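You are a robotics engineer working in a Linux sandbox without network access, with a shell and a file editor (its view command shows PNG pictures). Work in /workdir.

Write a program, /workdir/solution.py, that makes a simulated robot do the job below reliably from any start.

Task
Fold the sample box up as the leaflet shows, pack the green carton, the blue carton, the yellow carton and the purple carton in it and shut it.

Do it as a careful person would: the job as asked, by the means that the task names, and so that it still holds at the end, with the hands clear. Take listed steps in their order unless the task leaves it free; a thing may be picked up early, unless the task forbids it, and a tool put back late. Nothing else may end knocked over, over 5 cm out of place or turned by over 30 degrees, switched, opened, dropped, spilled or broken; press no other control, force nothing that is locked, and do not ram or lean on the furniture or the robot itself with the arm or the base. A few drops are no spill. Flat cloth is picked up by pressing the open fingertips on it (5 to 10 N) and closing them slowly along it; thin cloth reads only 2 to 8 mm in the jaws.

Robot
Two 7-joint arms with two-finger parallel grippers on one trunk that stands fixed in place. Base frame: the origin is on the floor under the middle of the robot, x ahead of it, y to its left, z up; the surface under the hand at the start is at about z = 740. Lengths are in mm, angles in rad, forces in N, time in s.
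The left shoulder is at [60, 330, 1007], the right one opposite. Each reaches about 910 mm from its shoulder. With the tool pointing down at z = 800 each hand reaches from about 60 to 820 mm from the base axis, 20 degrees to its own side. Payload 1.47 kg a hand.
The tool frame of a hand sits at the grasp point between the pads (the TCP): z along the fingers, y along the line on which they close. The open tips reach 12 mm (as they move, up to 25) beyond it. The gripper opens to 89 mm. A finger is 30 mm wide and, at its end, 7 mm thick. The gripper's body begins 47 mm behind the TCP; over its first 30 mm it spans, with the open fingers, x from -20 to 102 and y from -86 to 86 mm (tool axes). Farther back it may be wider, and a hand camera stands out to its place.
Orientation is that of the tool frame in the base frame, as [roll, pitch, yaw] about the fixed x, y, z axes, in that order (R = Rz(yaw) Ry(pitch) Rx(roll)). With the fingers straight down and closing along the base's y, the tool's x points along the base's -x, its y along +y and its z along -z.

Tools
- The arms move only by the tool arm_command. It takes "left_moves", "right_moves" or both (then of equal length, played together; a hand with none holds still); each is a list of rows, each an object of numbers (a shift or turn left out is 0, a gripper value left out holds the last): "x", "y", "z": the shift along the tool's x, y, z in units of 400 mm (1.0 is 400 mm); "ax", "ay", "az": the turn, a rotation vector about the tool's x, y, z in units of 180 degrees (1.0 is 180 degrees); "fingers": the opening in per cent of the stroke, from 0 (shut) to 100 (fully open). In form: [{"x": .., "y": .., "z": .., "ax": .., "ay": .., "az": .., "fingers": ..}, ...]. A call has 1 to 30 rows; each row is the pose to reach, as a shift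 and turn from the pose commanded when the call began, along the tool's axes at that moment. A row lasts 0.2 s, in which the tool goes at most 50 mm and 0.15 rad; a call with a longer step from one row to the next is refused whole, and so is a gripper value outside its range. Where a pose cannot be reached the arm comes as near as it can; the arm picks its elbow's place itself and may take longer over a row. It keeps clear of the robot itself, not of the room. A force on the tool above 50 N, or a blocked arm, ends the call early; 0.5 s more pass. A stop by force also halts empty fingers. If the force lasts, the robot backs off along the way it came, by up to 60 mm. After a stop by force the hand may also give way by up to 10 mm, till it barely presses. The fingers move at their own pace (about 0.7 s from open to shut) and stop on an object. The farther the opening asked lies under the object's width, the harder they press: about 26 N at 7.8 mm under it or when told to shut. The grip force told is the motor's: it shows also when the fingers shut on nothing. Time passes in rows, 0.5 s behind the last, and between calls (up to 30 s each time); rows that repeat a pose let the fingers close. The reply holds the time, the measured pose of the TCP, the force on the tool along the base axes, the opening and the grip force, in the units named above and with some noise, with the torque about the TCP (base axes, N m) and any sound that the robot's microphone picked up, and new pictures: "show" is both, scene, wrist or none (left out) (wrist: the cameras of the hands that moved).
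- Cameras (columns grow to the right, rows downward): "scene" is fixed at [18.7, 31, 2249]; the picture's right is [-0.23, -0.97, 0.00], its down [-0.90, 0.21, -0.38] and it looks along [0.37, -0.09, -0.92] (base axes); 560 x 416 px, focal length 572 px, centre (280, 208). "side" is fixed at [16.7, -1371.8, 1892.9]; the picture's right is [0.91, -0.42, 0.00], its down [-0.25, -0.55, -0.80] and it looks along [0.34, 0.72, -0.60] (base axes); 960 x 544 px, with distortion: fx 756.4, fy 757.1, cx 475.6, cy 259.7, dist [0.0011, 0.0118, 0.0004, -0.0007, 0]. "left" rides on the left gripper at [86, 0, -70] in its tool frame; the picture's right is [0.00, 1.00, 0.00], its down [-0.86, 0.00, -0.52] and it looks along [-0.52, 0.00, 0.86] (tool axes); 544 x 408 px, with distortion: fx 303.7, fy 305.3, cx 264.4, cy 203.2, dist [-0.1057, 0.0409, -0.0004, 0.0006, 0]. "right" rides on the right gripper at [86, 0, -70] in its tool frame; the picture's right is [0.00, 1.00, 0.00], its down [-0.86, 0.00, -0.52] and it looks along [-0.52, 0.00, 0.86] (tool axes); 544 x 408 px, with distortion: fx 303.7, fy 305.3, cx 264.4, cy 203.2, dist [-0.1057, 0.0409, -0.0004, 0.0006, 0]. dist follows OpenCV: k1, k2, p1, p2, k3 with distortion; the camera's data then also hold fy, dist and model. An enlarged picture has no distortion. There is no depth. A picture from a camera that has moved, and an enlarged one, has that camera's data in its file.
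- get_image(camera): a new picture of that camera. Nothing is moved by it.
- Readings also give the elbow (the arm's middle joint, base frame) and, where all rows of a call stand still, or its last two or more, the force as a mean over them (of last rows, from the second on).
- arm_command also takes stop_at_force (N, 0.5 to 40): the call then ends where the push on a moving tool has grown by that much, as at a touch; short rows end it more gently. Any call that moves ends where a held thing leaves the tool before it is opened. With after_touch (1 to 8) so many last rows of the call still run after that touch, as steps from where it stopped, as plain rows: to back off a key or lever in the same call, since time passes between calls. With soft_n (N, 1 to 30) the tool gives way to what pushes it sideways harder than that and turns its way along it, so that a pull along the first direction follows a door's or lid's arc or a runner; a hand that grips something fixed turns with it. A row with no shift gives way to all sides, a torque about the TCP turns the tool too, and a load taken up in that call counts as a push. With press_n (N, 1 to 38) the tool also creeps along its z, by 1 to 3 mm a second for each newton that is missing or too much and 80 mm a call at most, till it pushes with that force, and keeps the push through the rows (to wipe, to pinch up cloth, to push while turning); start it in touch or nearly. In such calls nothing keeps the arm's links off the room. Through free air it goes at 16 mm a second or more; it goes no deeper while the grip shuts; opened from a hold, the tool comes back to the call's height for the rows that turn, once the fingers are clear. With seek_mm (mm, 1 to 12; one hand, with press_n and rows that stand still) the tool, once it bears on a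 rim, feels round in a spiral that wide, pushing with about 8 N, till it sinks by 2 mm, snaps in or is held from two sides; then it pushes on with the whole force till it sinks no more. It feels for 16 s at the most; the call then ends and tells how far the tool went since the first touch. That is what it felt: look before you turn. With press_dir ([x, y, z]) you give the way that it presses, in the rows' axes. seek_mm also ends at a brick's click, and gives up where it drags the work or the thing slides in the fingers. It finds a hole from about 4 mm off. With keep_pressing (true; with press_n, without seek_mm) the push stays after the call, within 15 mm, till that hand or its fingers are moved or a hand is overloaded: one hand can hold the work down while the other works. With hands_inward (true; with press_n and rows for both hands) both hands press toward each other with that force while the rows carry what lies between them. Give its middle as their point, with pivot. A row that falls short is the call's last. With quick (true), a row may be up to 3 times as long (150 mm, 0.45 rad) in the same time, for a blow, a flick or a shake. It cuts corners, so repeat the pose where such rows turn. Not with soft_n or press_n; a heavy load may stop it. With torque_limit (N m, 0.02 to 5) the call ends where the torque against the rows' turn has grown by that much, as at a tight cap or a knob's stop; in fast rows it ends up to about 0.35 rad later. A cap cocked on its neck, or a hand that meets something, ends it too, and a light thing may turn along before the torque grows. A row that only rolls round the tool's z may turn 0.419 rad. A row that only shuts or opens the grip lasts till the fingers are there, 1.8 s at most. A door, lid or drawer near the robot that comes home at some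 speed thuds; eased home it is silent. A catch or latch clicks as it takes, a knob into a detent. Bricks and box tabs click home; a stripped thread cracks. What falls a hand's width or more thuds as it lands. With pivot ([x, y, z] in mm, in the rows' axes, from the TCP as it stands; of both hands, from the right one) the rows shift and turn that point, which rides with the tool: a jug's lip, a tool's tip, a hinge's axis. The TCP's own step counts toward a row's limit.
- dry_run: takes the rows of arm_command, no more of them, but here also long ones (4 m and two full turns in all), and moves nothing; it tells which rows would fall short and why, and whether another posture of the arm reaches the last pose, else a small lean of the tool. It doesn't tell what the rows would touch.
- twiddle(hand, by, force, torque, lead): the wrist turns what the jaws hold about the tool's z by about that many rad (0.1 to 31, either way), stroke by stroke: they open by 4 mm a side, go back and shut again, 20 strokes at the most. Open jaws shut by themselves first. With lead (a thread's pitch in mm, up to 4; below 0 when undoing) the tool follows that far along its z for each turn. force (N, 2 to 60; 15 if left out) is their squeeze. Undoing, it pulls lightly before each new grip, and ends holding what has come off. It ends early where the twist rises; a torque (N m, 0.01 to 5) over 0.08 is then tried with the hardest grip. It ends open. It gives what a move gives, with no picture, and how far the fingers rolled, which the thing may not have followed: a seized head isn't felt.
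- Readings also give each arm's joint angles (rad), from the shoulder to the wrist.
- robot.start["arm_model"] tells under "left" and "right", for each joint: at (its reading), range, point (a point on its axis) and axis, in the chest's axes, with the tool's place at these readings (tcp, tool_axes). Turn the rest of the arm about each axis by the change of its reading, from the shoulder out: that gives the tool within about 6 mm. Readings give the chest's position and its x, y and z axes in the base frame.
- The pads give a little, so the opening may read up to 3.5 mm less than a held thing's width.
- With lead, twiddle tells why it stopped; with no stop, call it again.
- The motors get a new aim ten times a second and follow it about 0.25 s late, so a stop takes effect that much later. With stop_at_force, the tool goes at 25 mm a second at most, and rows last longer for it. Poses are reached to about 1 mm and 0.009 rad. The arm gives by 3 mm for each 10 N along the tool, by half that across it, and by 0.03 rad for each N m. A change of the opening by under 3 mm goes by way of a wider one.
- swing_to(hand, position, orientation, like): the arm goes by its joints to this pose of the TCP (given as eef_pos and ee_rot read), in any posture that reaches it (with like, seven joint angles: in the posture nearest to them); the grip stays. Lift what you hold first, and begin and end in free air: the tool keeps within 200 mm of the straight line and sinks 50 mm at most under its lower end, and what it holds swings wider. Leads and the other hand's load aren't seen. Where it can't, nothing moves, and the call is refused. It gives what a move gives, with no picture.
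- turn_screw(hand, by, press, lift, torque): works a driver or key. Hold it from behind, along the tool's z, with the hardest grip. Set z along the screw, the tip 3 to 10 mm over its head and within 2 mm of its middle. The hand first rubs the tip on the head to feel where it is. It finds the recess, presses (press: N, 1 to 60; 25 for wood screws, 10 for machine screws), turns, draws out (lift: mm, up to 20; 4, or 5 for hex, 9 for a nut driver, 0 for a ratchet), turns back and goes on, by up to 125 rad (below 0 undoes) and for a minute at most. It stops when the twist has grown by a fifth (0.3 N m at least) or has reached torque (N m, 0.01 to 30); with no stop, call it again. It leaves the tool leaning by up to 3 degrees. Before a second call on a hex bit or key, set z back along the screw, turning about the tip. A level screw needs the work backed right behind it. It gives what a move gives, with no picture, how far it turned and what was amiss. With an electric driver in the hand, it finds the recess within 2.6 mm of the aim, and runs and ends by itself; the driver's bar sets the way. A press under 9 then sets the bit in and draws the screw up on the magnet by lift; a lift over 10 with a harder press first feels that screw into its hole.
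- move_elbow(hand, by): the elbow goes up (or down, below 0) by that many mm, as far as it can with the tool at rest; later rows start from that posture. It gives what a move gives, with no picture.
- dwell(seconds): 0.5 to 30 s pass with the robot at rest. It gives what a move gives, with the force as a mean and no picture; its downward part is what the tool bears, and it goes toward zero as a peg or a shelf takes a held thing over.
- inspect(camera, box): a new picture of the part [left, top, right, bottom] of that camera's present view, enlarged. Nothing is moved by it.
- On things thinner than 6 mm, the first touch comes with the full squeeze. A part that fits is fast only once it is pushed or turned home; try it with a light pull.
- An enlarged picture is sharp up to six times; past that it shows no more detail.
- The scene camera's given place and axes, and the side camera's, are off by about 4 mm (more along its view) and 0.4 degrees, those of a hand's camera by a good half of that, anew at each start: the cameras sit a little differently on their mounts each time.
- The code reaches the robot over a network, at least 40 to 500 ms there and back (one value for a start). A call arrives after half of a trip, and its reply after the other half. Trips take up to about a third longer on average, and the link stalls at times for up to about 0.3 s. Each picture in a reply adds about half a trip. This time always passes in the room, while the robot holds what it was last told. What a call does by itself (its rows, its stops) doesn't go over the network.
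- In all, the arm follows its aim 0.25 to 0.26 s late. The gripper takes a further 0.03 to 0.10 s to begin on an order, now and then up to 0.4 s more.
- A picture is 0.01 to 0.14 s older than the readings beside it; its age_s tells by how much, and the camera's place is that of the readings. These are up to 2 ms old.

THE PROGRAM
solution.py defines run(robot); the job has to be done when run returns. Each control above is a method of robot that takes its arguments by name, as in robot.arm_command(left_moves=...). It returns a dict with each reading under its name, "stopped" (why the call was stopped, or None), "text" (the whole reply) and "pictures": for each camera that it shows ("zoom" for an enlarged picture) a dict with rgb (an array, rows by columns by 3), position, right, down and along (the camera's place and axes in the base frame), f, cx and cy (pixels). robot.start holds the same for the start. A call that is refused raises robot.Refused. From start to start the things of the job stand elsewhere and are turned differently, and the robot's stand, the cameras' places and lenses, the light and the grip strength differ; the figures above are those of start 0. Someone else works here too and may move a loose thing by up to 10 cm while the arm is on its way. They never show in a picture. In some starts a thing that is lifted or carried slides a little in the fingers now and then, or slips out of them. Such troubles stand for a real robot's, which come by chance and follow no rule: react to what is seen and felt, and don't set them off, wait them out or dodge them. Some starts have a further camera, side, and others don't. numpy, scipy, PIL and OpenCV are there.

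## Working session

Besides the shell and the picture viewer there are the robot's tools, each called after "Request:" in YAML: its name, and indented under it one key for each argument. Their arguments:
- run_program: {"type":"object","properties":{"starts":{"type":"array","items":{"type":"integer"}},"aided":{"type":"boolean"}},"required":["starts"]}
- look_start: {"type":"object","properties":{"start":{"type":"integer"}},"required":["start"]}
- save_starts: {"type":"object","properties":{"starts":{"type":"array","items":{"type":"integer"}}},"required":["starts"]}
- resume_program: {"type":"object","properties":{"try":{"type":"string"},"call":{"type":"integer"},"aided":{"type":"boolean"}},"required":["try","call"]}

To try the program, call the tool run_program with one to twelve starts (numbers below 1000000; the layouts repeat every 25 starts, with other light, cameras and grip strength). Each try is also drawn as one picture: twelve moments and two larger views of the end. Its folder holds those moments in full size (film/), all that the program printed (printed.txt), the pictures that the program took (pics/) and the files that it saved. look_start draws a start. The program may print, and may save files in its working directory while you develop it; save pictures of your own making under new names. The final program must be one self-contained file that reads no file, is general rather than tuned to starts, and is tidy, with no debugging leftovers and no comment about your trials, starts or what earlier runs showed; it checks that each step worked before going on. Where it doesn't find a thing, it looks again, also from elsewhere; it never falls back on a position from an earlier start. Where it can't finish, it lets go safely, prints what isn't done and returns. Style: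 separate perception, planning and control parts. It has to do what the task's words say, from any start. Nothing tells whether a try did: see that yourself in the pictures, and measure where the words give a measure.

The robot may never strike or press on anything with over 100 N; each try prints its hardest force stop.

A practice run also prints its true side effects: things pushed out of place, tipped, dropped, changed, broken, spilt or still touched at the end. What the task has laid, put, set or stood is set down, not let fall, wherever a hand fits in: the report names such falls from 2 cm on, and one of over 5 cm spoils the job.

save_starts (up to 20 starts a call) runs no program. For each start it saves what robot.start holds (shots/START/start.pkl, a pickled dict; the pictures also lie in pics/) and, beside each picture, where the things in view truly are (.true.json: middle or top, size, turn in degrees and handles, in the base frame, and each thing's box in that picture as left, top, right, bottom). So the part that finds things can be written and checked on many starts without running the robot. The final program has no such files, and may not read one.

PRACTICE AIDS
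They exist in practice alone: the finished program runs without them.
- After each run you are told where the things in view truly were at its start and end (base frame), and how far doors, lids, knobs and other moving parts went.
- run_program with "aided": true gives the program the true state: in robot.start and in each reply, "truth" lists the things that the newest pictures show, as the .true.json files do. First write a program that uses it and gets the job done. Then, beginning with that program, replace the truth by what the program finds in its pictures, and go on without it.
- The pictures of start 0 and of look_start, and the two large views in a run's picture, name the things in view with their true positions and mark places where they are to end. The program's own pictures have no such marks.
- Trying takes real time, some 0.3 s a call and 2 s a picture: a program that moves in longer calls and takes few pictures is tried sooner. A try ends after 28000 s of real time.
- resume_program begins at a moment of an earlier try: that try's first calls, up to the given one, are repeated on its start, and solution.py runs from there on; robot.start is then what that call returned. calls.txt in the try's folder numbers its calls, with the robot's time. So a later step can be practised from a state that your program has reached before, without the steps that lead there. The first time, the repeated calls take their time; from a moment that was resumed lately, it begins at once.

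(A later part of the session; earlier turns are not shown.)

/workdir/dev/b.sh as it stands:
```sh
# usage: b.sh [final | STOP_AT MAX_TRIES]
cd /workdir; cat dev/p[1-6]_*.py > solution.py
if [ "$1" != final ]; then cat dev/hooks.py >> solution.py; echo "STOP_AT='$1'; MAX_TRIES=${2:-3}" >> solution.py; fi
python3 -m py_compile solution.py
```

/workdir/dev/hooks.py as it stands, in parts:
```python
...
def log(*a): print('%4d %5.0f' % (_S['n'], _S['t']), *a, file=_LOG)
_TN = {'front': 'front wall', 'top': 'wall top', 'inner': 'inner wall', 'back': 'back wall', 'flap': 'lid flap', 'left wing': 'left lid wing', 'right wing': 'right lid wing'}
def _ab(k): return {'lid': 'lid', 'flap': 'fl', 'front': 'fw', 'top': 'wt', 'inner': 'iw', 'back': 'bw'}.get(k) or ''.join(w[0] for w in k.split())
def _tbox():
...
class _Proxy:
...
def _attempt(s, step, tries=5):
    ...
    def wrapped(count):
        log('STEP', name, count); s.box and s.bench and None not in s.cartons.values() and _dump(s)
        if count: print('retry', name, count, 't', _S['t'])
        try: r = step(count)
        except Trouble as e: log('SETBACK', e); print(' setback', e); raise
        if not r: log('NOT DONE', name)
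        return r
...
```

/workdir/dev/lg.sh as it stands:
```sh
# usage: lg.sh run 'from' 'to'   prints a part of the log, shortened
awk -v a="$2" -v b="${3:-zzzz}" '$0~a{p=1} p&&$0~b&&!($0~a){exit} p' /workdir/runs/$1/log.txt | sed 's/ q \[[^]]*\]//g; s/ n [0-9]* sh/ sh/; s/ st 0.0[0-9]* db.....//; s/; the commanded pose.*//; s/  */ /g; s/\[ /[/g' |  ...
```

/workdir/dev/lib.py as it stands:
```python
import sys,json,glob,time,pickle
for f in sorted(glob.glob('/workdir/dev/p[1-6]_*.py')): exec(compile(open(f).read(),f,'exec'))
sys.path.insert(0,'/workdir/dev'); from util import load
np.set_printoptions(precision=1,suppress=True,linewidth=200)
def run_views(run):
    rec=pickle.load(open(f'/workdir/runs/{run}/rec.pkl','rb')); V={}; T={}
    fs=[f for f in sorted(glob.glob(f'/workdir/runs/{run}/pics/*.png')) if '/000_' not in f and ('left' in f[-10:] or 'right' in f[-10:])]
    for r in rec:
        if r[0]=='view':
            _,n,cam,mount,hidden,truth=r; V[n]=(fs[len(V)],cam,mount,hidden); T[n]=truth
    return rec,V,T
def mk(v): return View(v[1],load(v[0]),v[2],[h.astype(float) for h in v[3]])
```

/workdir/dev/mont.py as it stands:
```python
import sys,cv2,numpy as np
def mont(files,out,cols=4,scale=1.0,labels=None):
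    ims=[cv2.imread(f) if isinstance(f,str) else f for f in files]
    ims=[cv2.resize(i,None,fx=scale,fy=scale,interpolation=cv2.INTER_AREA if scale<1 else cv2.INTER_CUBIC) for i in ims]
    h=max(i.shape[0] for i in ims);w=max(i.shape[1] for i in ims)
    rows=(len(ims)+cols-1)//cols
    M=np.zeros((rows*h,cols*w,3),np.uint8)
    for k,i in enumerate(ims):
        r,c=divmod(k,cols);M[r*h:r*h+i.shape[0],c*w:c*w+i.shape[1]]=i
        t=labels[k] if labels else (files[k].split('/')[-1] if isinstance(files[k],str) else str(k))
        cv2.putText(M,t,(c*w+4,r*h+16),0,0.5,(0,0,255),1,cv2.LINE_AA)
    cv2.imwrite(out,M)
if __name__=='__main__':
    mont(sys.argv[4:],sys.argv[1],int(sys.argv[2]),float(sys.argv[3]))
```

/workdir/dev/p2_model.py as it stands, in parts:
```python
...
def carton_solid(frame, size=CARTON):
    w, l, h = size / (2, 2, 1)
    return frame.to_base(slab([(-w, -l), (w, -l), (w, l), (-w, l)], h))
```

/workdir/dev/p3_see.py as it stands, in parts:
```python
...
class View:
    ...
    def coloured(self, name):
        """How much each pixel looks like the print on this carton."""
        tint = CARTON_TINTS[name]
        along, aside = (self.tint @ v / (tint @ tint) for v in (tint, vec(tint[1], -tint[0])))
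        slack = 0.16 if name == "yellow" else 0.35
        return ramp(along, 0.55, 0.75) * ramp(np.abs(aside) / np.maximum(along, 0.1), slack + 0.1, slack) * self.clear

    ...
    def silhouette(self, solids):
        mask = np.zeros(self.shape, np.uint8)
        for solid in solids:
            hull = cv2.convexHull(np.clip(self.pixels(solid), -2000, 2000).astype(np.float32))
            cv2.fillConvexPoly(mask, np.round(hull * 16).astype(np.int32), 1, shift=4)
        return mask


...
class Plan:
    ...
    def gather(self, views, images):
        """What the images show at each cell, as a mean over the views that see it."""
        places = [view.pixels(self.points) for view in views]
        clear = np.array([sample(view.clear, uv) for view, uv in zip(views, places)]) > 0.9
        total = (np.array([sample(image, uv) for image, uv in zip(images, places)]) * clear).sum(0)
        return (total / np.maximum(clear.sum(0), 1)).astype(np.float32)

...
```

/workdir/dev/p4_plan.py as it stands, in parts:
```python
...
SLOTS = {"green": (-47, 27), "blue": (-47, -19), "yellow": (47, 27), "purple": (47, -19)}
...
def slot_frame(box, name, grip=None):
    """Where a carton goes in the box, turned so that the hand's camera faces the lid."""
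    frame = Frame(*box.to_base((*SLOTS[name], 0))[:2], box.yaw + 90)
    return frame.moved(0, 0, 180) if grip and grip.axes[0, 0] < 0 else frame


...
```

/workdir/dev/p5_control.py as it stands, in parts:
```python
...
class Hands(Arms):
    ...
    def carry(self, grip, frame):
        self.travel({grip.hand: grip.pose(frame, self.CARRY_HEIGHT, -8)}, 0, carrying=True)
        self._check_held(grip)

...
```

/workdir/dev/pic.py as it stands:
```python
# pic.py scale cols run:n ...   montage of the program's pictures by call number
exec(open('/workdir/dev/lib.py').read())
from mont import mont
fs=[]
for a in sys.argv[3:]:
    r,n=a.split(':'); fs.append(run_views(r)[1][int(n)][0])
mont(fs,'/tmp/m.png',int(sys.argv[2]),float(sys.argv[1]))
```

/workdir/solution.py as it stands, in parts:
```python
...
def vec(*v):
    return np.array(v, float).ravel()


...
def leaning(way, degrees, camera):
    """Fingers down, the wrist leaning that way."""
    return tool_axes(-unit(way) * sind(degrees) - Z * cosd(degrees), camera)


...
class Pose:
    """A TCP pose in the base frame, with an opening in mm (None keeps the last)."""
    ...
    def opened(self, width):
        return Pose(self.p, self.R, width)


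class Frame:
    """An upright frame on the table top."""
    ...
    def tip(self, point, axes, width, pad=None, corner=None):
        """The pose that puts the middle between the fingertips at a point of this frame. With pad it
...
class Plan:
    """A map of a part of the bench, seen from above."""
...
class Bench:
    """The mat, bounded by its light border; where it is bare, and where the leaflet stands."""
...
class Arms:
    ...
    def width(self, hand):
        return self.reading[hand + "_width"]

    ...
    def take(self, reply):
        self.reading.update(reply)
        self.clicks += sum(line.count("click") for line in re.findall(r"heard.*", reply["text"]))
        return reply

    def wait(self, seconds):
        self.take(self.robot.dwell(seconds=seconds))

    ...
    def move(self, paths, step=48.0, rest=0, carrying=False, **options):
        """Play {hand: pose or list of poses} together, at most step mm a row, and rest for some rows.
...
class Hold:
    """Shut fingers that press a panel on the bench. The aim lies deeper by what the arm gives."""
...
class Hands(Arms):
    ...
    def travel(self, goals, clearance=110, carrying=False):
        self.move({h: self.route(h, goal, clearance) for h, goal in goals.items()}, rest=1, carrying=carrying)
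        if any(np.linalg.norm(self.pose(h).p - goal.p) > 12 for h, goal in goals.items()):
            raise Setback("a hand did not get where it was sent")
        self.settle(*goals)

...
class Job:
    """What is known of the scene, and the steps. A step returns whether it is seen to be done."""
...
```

```bash
cd /workdir; cat > dev/rx.py <<'EOF'
# rx.py run call code.py : solution.py = parts + hooks + state of that run at that call + experiment(job)
import sys,pickle,re,glob,os,base64,zlib,numpy as np
run,call,code=sys.argv[1],int(sys.argv[2]),open(sys.argv[3]).read()
os.system("sh /workdir/dev/b.sh '' 3")
rec=pickle.load(open(f'/workdir/runs/{run}/rec.pkl','rb'))
mounts={r[2]:r[3].tolist() for r in rec if r[0]=='view' and r[1]<=call+30}
st=[r[2] for r in rec if r[0]=='state' and r[1]<=call]
start=pickle.load(open('/workdir/shots/%d/start.pkl'%(int(run.split('start')[1])%25),'rb'))
am={k:(start[k] if isinstance(start[k],dict) else np.array(start[k]).tolist()) for k in ('arm_model','chest position','chest axes')}
s=open('/workdir/solution.py').read()+f'''
_AM={am!r}; _MOUNTS={mounts!r}; _STATE={(st[-1] if st else None)!r}
{code}
def run(robot):
    p=_Proxy(robot); p.start={{**_AM,**robot.start}}; _S['n']={call}
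    job=Job(p); _S['job']=job; job.mounts={{h:vec(*m) for h,m in _MOUNTS.items()}}
    if _STATE: _restore(job,_STATE)
    try: experiment(job,job.hands)
    except Exception: log(traceback.format_exc()); print(traceback.format_exc()[-600:])
    finally: pickle.dump(_REC, open('rec.pkl', 'wb'))
'''
open('/workdir/solution.py','w').write(s); compile(s,'s','exec')
EOF
cat >> dev/hooks.py <<'EOF'
import zlib, base64
def _dump(j):
    fr = lambda f: f and (f.x, f.y, f.yaw); b = j.bench
    d = dict(box=fr(j.box), folds=j.folds, cartons={k: fr(c) for k, c in j.cartons.items()}, packed=j.packed,
             holds={h: (fr(o.box), o.at, o.axes, o.load) for h, o in j.hands.holds.items()}, aim={h: (a.p, a.R, a.width) for h, a in j.hands.aim.items()},
             bench=b and {k: v for k, v in b.__dict__.items() if k != 'plan'})
    _REC.append(('state', _S['n'], base64.b64encode(zlib.compress(pickle.dumps(d))).decode()))
def _restore(j, blob):
    d = pickle.loads(zlib.decompress(base64.b64decode(blob))); j.box = Frame(*d['box']); j.folds = d['folds']; j.packed = d['packed']
    j.cartons = {k: Frame(*c) for k, c in d['cartons'].items()}
    for h, (b, at, axes, load) in d['holds'].items():
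        j.hands.holds[h] = Hold(Frame(*b), at, axes); j.hands.holds[h].load = load; j.hands.aim[h] = Pose(*d['aim'][h])
    j.bench = Bench.__new__(Bench); j.bench.__dict__.update(d['bench']); j.bench.plan = Plan((160, -700), (1000, 700), 2.0)
def angles(job, cams=('right',), keys=('front', 'top', 'inner')):
    for c in cams: job.hands.take(job.hands.robot.get_image(camera=c)); fresh = _S['fresh']
    T = _tbox(); log('ANG', ' '.join('%s=%s' % (_ab(k), '%.1f' % _S['truth'][_TN.get(k, k)]['now'] if _TN.get(k, k) in fresh else '?') for k in keys), T and 'box %.1f %.1f %.1f' % (T.x, T.y, T.yaw))
EOF
sed -i "s/        log('STEP', name, count)/        log('STEP', name, count); s.box and s.bench and None not in s.cartons.values() and _dump(s)/" dev/hooks.py
cat > /tmp/x1.py <<'EOF'
def experiment(job,hands):
    job.box=box=Frame(414,-23,-87.9)
    def pad(y, z, width=50, lean=28): return box.tip((50, y, z), leaning(-Y, lean, -X), width, Y)
    A=lambda: angles(job,('scene',))
    A()
    hands.travel({"right": pad(-100, 62)})
    way = ((-75, 66), (-56, 66), (-40, 60), (-29, 50), (-24, 38, 46, 22), (-24, 29, 44, 10), (-26, 20, 44, -2),(-30, 11, 42, -15), (-35, 5, 38, -15))
    hands.move({"right": [pad(*p) for p in way]}, step=5, rest=2); A()
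    for y, z in ((-58, 9), (-62, 10), (-66, 11), (-70, 12), (-73, 13), (-76, 14)):
        hands.move({"right": pad(y, z, 0, -15)}, step=5, rest=2); A()
        if hands.width("right") < 14.5: break
    hands.move({"right": pad(-56, 9, 0, 0)}, step=5, rest=2); A()
    for z in (5,1,-3):
        hands.move({"right": pad(-56, z, 0, 0)}, step=3, rest=2); A()
    hands.move({"right": hands.aim["right"].opened(22)}); A()
    hands.move({"right": [pad(-45, 10, 22, 0), pad(-45, 70, 22, 0)]}, step=15); A()
    hands.wait(8); A()
    tips=lambda z: box.tip((50, -54, z), leaning(X, 0, -X), 0)
    hands.travel({"right": tips(46)}, 60)
    for z in (37,34,31,28,25):
        hands.move({"right": tips(z)}, step=3, rest=2); A()
    hands.move({"right": tips(50)}, step=8); A(); hands.wait(8); A()
EOF
python3 dev/rx.py 046_start11 94 /tmp/x1.py
```

```text
(no output)
```

Request:
resume_program:
  try: "046_start11"
  call: 94
  aided: true

```text
start 11: the program ran to its end; ended at 286 s after 39 calls; force stops 0; side effects: sb box is still touched; picture: runs/047_start11/film.png
truly, at the start (base frame, mm): sample box middle [469.0, 33.0, 741.0], turned -87.0 degrees; green carton middle [609.0, 268.0, 750.0], turned 91.0 degrees; sample box inside top [471.0, 33.0, 743.0], turned -87.0 degrees; blue carton middle [501.0, 304.0, 750.0], turned -3.0 degrees; yellow carton middle [682.0, -224.0, 750.0], turned -24.0 degrees; purple carton middle [582.0, -298.0, 750.0], turned -108.0 degrees; sample box left side middle [463.0, 157.0, 741.0], turned to 0.0 degrees (shut 90.0, open 0.0); sample box left front ear middle [387.0, 153.0, 741.0], turned to 0.0 degrees (shut 90.0, open 0.0); sample box left back ear middle [539.0, 160.0, 741.0], turned to 0.0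 degrees (shut 90.0, open 0.0); sample box front wall middle [392.0, 29.0, 741.0], turned to -0.0 degrees (shut 90.0, open 0.0); sample box wall top middle [372.0, 28.0, 741.0], turned to -0.0 degrees (shut 90.0, open 0.0); red plug middle [390.0, -506.0, 746.0], turned 177.0 degrees; sample box inner wall middle [351.0, 27.0, 741.0], turned to 0.0 degrees (shut 90.0, open 0.0); blue plug middle [501.0, -494.0, 746.0], turned 177.0 degrees; yellow plug middle [538.0, -506.0, 746.0], turned 177.0 degrees; black plug middle [464.0, -482.0, 746.0], turned 177.0 degrees
truly, at the end (base frame, mm): sample box middle [415.0, -20.0, 741.0], turned -89.0 degrees; green carton middle [609.0, 268.0, 750.0], turned 91.0 degrees; sample box inside top [417.0, -20.0, 743.0], turned -89.0 degrees; blue carton middle [501.0, 304.0, 750.0], turned -3.0 degrees; yellow carton middle [682.0, -224.0, 750.0], turned -24.0 degrees; purple carton middle [582.0, -298.0, 750.0], turned -108.0 degrees; sample box left back ear middle [469.0, 67.0, 759.0], turned to 90.3 degrees (shut 90.0, open 0.0); sample box right front ear middle [362.0, -107.0, 759.0], turned to 89.4 degrees (shut 90.0, open 0.0); sample box wall top middle [359.0, -22.0, 776.0], turned to 92.9 degrees (shut 90.0, open 0.0); sample box left side middle [413.0, 86.0, 759.0], turned to 90.1 degrees (shut 90.0, open 0.0); sample box back wall middle [492.0, -19.0, 741.0], turned to 0.3 degrees (shut 90.0, open 0.0); sample box inner wall middle [363.0, -22.0, 759.0], turned to 85.9 degrees (shut 90.0, open 0.0); sample box front wall middle [356.0, -22.0, 759.0], turned to 89.1 degrees (shut 90.0, open 0.0); sample box left front ear middle [357.0, 63.0, 759.0], turned to 89.4 degrees (shut 90.0, open 0.0); sample box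 right side middle [418.0, -127.0, 759.0], turned to 90.1 degrees (shut 90.0, open 0.0); sample box right back ear middle [473.0, -105.0, 759.0], turned to 91.4 degrees (shut 90.0, open 0.0)
truly, parts that move: sample box left side turns from 90 (shut) to 0 (open) degrees: 0 at the start, 0 to 159.2 on the way, 90.1 at the end; sample box left front ear turns from 90 (shut) to 0 (open) degrees: 0 at the start, -75 to 170 on the way, 89.4 at the end; sample box left back ear turns from 90 (shut) to 0 (open) degrees: 0 at the start, -75 to 170.3 on the way, 90.3 at the end; sample box front wall turns from 90 (shut) to 0 (open) degrees: -0 at the start, -0 to 91.9 on the way, 89.1 at the end; sample box wall top turns from 90 (shut) to 0 (open) degrees: -0 at the start, -0.1 to 98.4 on the way, 92.9 at the end; sample box inner wall turns from 90 (shut) to 0 (open) degrees: 0 at the start, -0.1 to 111 on the way, 85.9 at the end; sample box right front ear turns from 90 (shut) to 0 (open) degrees: 0 at the start, -77.3 to 172 on the way, 89.4 at the end; sample box right side turns from 90 (shut) to 0 (open) degrees: 0 at the start, 0 to 159.9 on the way, 90.1 at the end
```

```bash
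cd /workdir; sh dev/lg.sh 047_start11 'ANG'; grep -c . runs/046_start11/printed.txt; python3 - <<'EOF'
exec(open('/workdir/dev/lib.py').read())
rec,V,T=run_views('046_start3'); print({n:[(k,t['centre'],t['tilt']) for k,t in T[n].items() if 'purple' in k] for n in T if 230<n<262})
EOF
```

```text
 95 0 ANG fw=49.5 wt=40.9 iw=1.5 box 414.9 -20.6 -88.6
 96 237 . experiment/travel (l F [-0.8 -0.9 36. ]) R tip [49.5 -125.3 50.1] F [0.4 0.8 -0.1] w 50.2
 97 244 . experiment (l F [-0.8 -1. 35.5]) R tip [48.4 -50.1 13.1] F [1. 2.1 6.6] w 38.8
 98 244 ANG fw=90.7 wt=98.4 iw=46.7 box 414.8 -20.6 -88.7
 99 245 . experiment (l F [-0.8 -0.4 36.2]) R tip [48.5 -57.9 13.4] F [3.3 -7.9 16.6] w 14.6
 100 245 ANG fw=90.7 wt=69.3 iw=110.8 box 415.0 -20.6 -88.5
 101 247 . experiment (l F [-1.5 -0.1 37.2]) R tip [48.6 -57.9 13.4] F [0.8 1.6 9.2] w 14.6
 102 247 ANG fw=90.7 wt=69.4 iw=110.7 box 415.0 -20.6 -88.5
 103 248 . experiment (l F [-1.6 -1.6 36.7]) R tip [48.6 -57.9 13.4] F [0.2 8.8 4.9] w 13.7
 104 248 ANG fw=90.7 wt=69.1 iw=111.0 box 414.8 -20.6 -88.7
 105 250 . experiment (l F [-0.6 -0.9 35.6]) R tip [48.4 -55.4 12.1] F [0.7 -4.6 13. ] w 9.5
 106 250 ANG fw=90.2 wt=69.8 iw=110.3 box 414.8 -20.6 -88.7
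 107 251 . experiment (l F [-0.8 0.3 35.7]) R tip [48.3 -55.2 12. ] F [2.1 -8.1 19.8] w 9.5
 108 251 ANG fw=90.4 wt=70.4 iw=109.8 box 415.0 -20.6 -88.5
 109 253 . experiment (l F [-1.5 1.4 35.2]) R tip [48.3 -55.2 10.8] F [5.3 -10.3 28. ] w 9.5
 110 253 ANG fw=90.5 wt=79.3 iw=101.3 box 415.2 -20.6 -88.7
 111 254 . experiment (l F [-1.1 -0.2 35.7]) R tip [47.7 -55.2 7.1] F [4.3 -9.4 31.4] w 9.5
 111 254 ! heard: click, click
 112 254 ANG fw=90.5 wt=79.5 iw=101.2 box 415.2 -20.4 -88.7
 113 256 . experiment (l F [-1.4 -0.1 36.1]) R tip [48.2 -54.8 7.2] F [-0.4 -0.3 0.4] w 22.6
 114 256 ANG fw=89.2 wt=79.3 iw=99.3 box 415.2 -20.4 -88.7
 115 258 . experiment (l F [-0.4 -1. 36.1]) R tip [50.1 -55.6 70.1] F [0.7 -0.7 0. ] w 22.6
 116 258 ANG fw=89.2 wt=79.3 iw=99.3 box 415.2 -20.6 -88.7
 117 266 . experiment/wait dwell (l F [-1.6 -0.4 36.3])
 118 266 ANG fw=89.2 wt=79.3 iw=99.3 box 415.2 -20.6 -88.7
 119 268 . experiment/travel (l F [-0.9 0.2 35.7]) R tip [50.4 -53. 45.7] F [-0.4 0.3 0.1] w 0.0
 120 270 . experiment (l F [-1.6 0.2 35.9]) R tip [50.4 -53.3 39. ] F [0.6 0.2 4.7] w 0.0
 121 270 ANG fw=89.2 wt=79.3 iw=99.3 box 415.2 -20.6 -88.7
 122 272 . experiment (l F [-0.6 -0.2 35.8]) R tip [50.2 -52.3 38.6] F [5.5 -0.8 13.7] w 0.0
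 123 272 ANG fw=90.7 wt=79.9 iw=98.8 box 415.2 -20.6 -88.7
 124 273 . experiment (l F [-1.1 -0.3 35.3]) R tip [50.1 -52.2 38.1] F [4.8 -2.5 17.1] w 0.0
 125 273 ANG fw=90.8 wt=84.4 iw=94.4 box 415.2 -20.6 -88.7
 126 274 . experiment (l F [-1.3 -0.4 35.2]) R tip [50. -52.1 37.5] F [8.1 -4.6 25.7] w 0.0
 127 274 ANG fw=90.9 wt=89.8 iw=89.0 box 415.2 -20.6 -88.7
 128 276 . experiment (l F [-1.6 0.4 35.5]) R tip [49.9 -52. 37.1] F [7.2 -5.3 31.7] w 0.0
 129 276 ANG fw=90.9 wt=93.0 iw=85.7 box 415.2 -20.4 -88.7
 130 277 . experiment (l F [-1.2 -0.4 36.4]) R tip [50. -54.3 49.8] F [-0.3 -0.4 0.4] w 0.0
 131 277 ANG fw=89.1 wt=92.9 iw=85.9 box 415.2 -20.4 -88.7
 132 286 . experiment/wait dwell (l F [-1.7 0.4 35.2])
 133 286 ANG fw=89.1 wt=92.9 iw=85.9 box 415.2 -20.4 -88.7
4
{234: [('purple carton', [642.0, -291.0, 750.0], 0)], 236: [('purple carton', [642.0, -291.0, 750.0], 0)], 247: [('purple carton', [606.0, -282.0, 750.0], 0)], 249: [('purple carton', [606.0, -282.0, 750.0], 0)], 258: [('purple carton', [677.0, -350.0, 750.0], 0)], 260: [('purple carton', [677.0, -350.0, 750.0], 0)]}
```

```bash
cd /workdir
cat > /tmp/a.py <<'EOF'
exec(open('/workdir/dev/lib.py').read())
rows=[]
for run in ['046_start2','046_start10','046_start15','046_start6']:
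    rec,V,T=run_views(run); vs=[mk(V[n]) for n in sorted(V)[:4]]
    plan=Plan((160, -700), (1000, 700), 2.0)
    looks = np.dstack([plan.gather(vs, [getattr(view, k) for view in vs]) for k in ("light", "warmth","mat")])
    m=(plan.xs>420)&(plan.xs<620); pr=np.median(looks[m],axis=0)
    m2=np.abs(plan.ys)<320; pf=np.median(looks[:,m2],axis=1)
    im=np.full((200,1120,3),255,np.uint8)
    for k,c in enumerate([(0,0,0),(0,0,255),(255,0,0)]):
        for p,o in ((pr,0),(pf,700)):
            cv2.polylines(im,[np.column_stack([np.arange(len(p))+o,120-p[:,k]*(200 if k<2 else 100)]).astype(np.int32)],False,c)
    rows.append(im)
cv2.imwrite('/tmp/m.png',np.vstack(rows))
EOF
python3 /tmp/a.py
cat > /tmp/b.py <<'EOF'
exec(open('/workdir/dev/lib.py').read())
out={}
for d in sorted(glob.glob('/workdir/runs/04[56]_*')):
    run=d.split('/')[-1]; rec,V,T=run_views(run); packed=[]
    for r in rec:
        if r[0]!='shows': continue
        _,n,name,fr=r; v=mk(V[n]); t=T[n].get(name+' carton'); inbox=t and t['centre'][2]>752 and abs(fr[1])<100
        tests=[(name,Frame(*fr),('box' if inbox else 'mat')+('+' if t and math.hypot(t['centre'][0]-fr[0],t['centre'][1]-fr[1])<10 else '-'))]
        if inbox and name in('green','blue'):
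            f=Frame(*fr); b=[x for x in rec if x[0]=='box' and x[1][-1]==n][-1][-1]
            tests+=[(o,slot_frame(Frame(*b),o),'box-') for o in ('yellow','purple')]
        for nm,f,kind in tests:
            mask=v.silhouette([carton_solid(f)[4:]])>0; seen=v.clear[mask].sum()+1; own=v.coloured(nm)
            oth=max(v.coloured(o)[mask].sum() for o in SLOTS if o!=nm)/seen
            g=cv2.GaussianBlur(v.light,(0,0),1); 
            out.setdefault((kind,nm),[]).append((own[mask].sum()/seen,oth,(v.card*(1-own))[mask].sum()/seen,v.mat[mask].sum()/seen,(v.warmth[mask]>0.5).mean()))
for k in sorted(out):
    a=np.array(out[k]); print(k,len(a),' '.join('%s %.2f-%.2f'%(n,a[:,i].min(),a[:,i].max()) for i,n in enumerate(('own','other','card','mat','warm'))))
EOF
python3 /tmp/b.py
```

```text
('box+', 'blue') 9 own 0.24-0.35 other 0.00-0.00 card 0.00-0.02 mat 0.06-0.28 warm 0.00-0.03
('box+', 'green') 10 own 0.06-0.35 other 0.02-0.04 card 0.01-0.06 mat 0.02-0.11 warm 0.20-0.48
('box+', 'purple') 9 own 0.26-0.36 other 0.00-0.00 card 0.00-0.06 mat 0.02-0.13 warm 0.00-0.08
('box+', 'yellow') 9 own 0.18-0.43 other 0.00-0.00 card 0.10-0.25 mat 0.00-0.13 warm 0.41-0.55
('box-', 'purple') 19 own 0.00-0.00 other 0.00-0.00 card 1.00-1.00 mat 0.00-0.00 warm 1.00-1.00
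('box-', 'yellow') 19 own 0.00-0.00 other 0.00-0.00 card 1.00-1.00 mat 0.00-0.00 warm 1.00-1.00
('mat+', 'blue') 13 own 0.07-0.37 other 0.00-0.00 card 0.00-0.01 mat 0.06-0.33 warm 0.00-0.01
('mat+', 'green') 15 own 0.15-0.38 other 0.00-0.00 card 0.00-0.03 mat 0.04-0.27 warm 0.26-0.46
('mat+', 'purple') 18 own 0.14-0.42 other 0.00-0.00 card 0.00-0.04 mat 0.06-0.27 warm 0.00-0.00
('mat+', 'yellow') 15 own 0.30-0.46 other 0.00-0.00 card 0.06-0.13 mat 0.04-0.26 warm 0.37-0.53
('mat-', 'green') 1 own 0.00-0.00 other 0.00-0.00 card 0.00-0.00 mat 1.00-1.00 warm 0.00-0.00
('mat-', 'purple') 2 own 0.00-0.17 other 0.00-0.00 card 0.00-0.00 mat 0.74-1.00 warm 0.00-0.00
```

View /tmp/m.png

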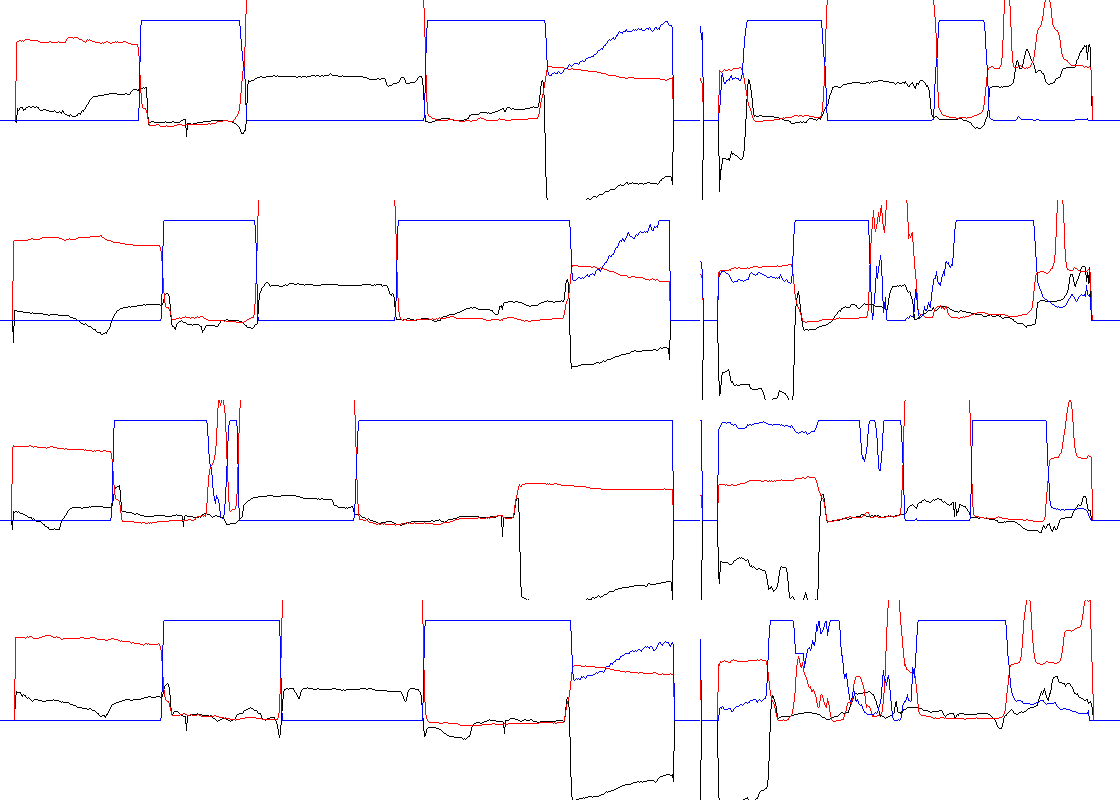

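```bash
cd /workdir; wc -l dev/p*.py; cat dev/p1_geometry.py dev/p2_model.py
```

```text
  129 dev/p1_geometry.py
   70 dev/p2_model.py
  320 dev/p3_see.py
  168 dev/p4_plan.py
  506 dev/p5_control.py
  362 dev/p6_job.py
    7 dev/pic.py
 1562 total
import contextlib
import itertools
import math
import re
from functools import partial

import cv2
import numpy as np
from scipy.optimize import least_squares
from scipy.spatial.transform import Rotation

# =============================================================================
# Geometry
# =============================================================================

TABLE_Z = 740.0
STROKE = 88.9
FINGER_WIDTH = 30.0
HANDS = ("left", "right")
SIGN = {"left": -1, "right": 1}
OTHER = {"left": "right", "right": "left"}
X, Y, Z = np.eye(3)


class Trouble(Exception):
    """A step did not work and could not be put right."""


class Setback(Trouble):
    """A step was cut short and may be begun again."""


def vec(*v):
    return np.array(v, float).ravel()


def unit(v):
    v = np.asarray(v, float)
    return v / np.linalg.norm(v)


def sind(a):
    return math.sin(math.radians(a))


def cosd(a):
    return math.cos(math.radians(a))


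def wrap(a, period=360.0):
    return (a + period / 2) % period - period / 2


def rot(axis, degrees):
    return Rotation.from_rotvec(unit(axis) * math.radians(degrees)).as_matrix()


def rot_z(degrees):
    c, s = cosd(degrees), sind(degrees)
    return np.array([[c, -s, 0], [s, c, 0], [0, 0, 1.0]])


def tool_axes(fingers, camera):
    """Tool orientation from the way the fingers point and the side the camera is on."""
    z = unit(fingers)
    x = unit(vec(camera) - z * (vec(camera) @ z))
    return np.column_stack([x, np.cross(z, x), z])


def leaning(way, degrees, camera):
    """Fingers down, the wrist leaning that way."""
    return tool_axes(-unit(way) * sind(degrees) - Z * cosd(degrees), camera)


def azimuth(v):
    return math.degrees(math.atan2(v[1], v[0]))


def cuboid(low, high):
    return np.array(list(itertools.product(*zip(low, high))), float)


def tip_reach(width):
    """How far the fingertips stand beyond the TCP at this opening."""
    return math.sqrt(55.0 ** 2 - (width / 2 - 9.0) ** 2) - 30.0


class Pose:
    """A TCP pose in the base frame, with an opening in mm (None keeps the last)."""

    def __init__(self, p, R, width=None):
        self.p, self.R, self.width = vec(p), R, width

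    def shifted(self, *d):
        return Pose(self.p + vec(*d), self.R, self.width)

    def at_least(self, height):
        """The same pose, raised if need be till the fingertips are this high over the table."""
        return self.shifted(0, 0, max(0.0, TABLE_Z + height + tip_reach(0) - self.p[2]))

    def opened(self, width):
        return Pose(self.p, self.R, width)


class Frame:
    """An upright frame on the table top."""

    def __init__(self, x, y, yaw):
        self.x, self.y, self.yaw = float(x), float(y), float(yaw)
        self.origin, self.R = vec(x, y, TABLE_Z), rot_z(yaw)

    def to_base(self, points):
        return np.asarray(points, float) @ self.R.T + self.origin

    def from_base(self, points):
        return (np.asarray(points, float) - self.origin) @ self.R

    def moved(self, dx, dy, turn):
        return Frame(self.x + dx, self.y + dy, self.yaw + turn)

    def tip(self, point, axes, width, pad=None, corner=None):
        """The pose that puts the middle between the fingertips at a point of this frame. With pad it
        is the finger that lies in that direction, with corner the tip's corner in that direction."""
        p = vec(point) - axes[:, 2] * tip_reach(width)
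        if pad is not None:
            p -= axes[:, 1] * np.sign(axes[:, 1] @ vec(pad)) * width / 2
        if corner is not None:
            p -= axes[:, 0] * np.sign(axes[:, 0] @ vec(corner)) * FINGER_WIDTH / 2
        return Pose(self.to_base(p), self.R @ axes, width)

# =============================================================================
# The box and the cartons
# =============================================================================
# Box frame: origin under the middle of the floor, X to the right, Y toward the lid, Z up.

CARD = 3.0
MIDDLE = vec(0, 47, 0)
CARTON = vec(40, 70, 21)


def both_halves(points):
    return points + [(-x, y) for x, y in points[::-1]]


def panel_table():
    """name: (parent, point on the hinge, way from the hinge to the free edge, outline when flat)"""
    panels = {
        "floor": (None, (0, 0, 0), (0, 1, 0), both_halves([(106.5, -59), (106.5, 59)])),
        "front": ("floor", (0, -59, 1.5), (0, -1, 0), both_halves([(108.1, -94), (108.1, -59)])),
        "top": ("front", (0, -94, 1.5), (0, -1, 0), both_halves([(103.6, -100.8), (103.6, -94)])),
        "inner": ("top", (0, -100.8, 1.5), (0, -1, 0), both_halves([(100.7, -133.7), (103.4, -100.8)])),
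        "back": ("floor", (0, 59, 1.5), (0, 1, 0), both_halves([(106.5, 59), (106.5, 94.1)])),
        "lid": ("back", (0, 94.1, 1.5), (0, 1, 0), both_halves([(103, 94.1), (103, 202.1)])),
        "flap": ("lid", (0, 202.1, 1.5), (0, 1, 0), both_halves([(97.5, 202.1), (85.3, 229.2)])),
    }
    for hand, s in SIGN.items():
        half = {
            "side": ("floor", (106.5, 0, 1.5), (1, 0, 0), [(106.5, -56), (141.6, -56), (141.6, 56), (106.5, 56)]),
            "back ear": (hand + " side", (0, 55.6, 1.5), (0, 1, 0),
                         [(110.2, 55.6), (139.6, 55.6), (139.6, 78.6), (129.5, 98.5), (110.2, 98.5)]),
            "front ear": (hand + " side", (0, -55.6, 1.5), (0, -1, 0),
                          [(110.2, -55.6), (139.6, -55.6), (139.6, -79.6), (129.5, -100), (110.2, -100)]),
            "tab": ("inner", (0, -133.7, 1.5), (0, -1, 0),
                    [(40.9, -133.6), (76.4, -133.6), (73.8, -136.7), (43.6, -136.7)]),
            "wing": ("lid", (102, 0, 1.5), (1, 0, 0),
                     [(102, 101), (107.2, 102), (111.3, 104.5), (118.2, 111.3), (123.7, 120), (129, 130.3),
                      (129, 185.6), (102, 196.3)]),
        }
        for name, (parent, hinge, out, outline) in half.items():
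            panels[f"{hand} {name}"] = (parent, vec(hinge) * (s, 1, 1), vec(out) * (s, 1, 1),
                                        [(s * x, y) for x, y in outline])
    return panels


PANELS = panel_table()


def slab(outline, height):
    return np.array([(x, y, z) for z in (0.0, height) for x, y in outline])


def box_solids(frame, folds):
    """The corners of every panel in the base frame, for these fold angles in degrees."""
    placed = {None: (frame.R, frame.origin)}
    solids = {}
    for name, (parent, hinge, out, outline) in PANELS.items():
        R, p = placed[parent]
        if folds.get(name):
            turn = rot(np.cross(out, (0, 0, 1)), folds[name])
            R, p = R @ turn, p + R @ (vec(hinge) - turn @ vec(hinge))
        placed[name] = R, p
        solids[name] = slab(outline, CARD) @ R.T + p
    return solids


def carton_solid(frame, size=CARTON):
    w, l, h = size / (2, 2, 1)
    return frame.to_base(slab([(-w, -l), (w, -l), (w, l), (-w, l)], h))
```

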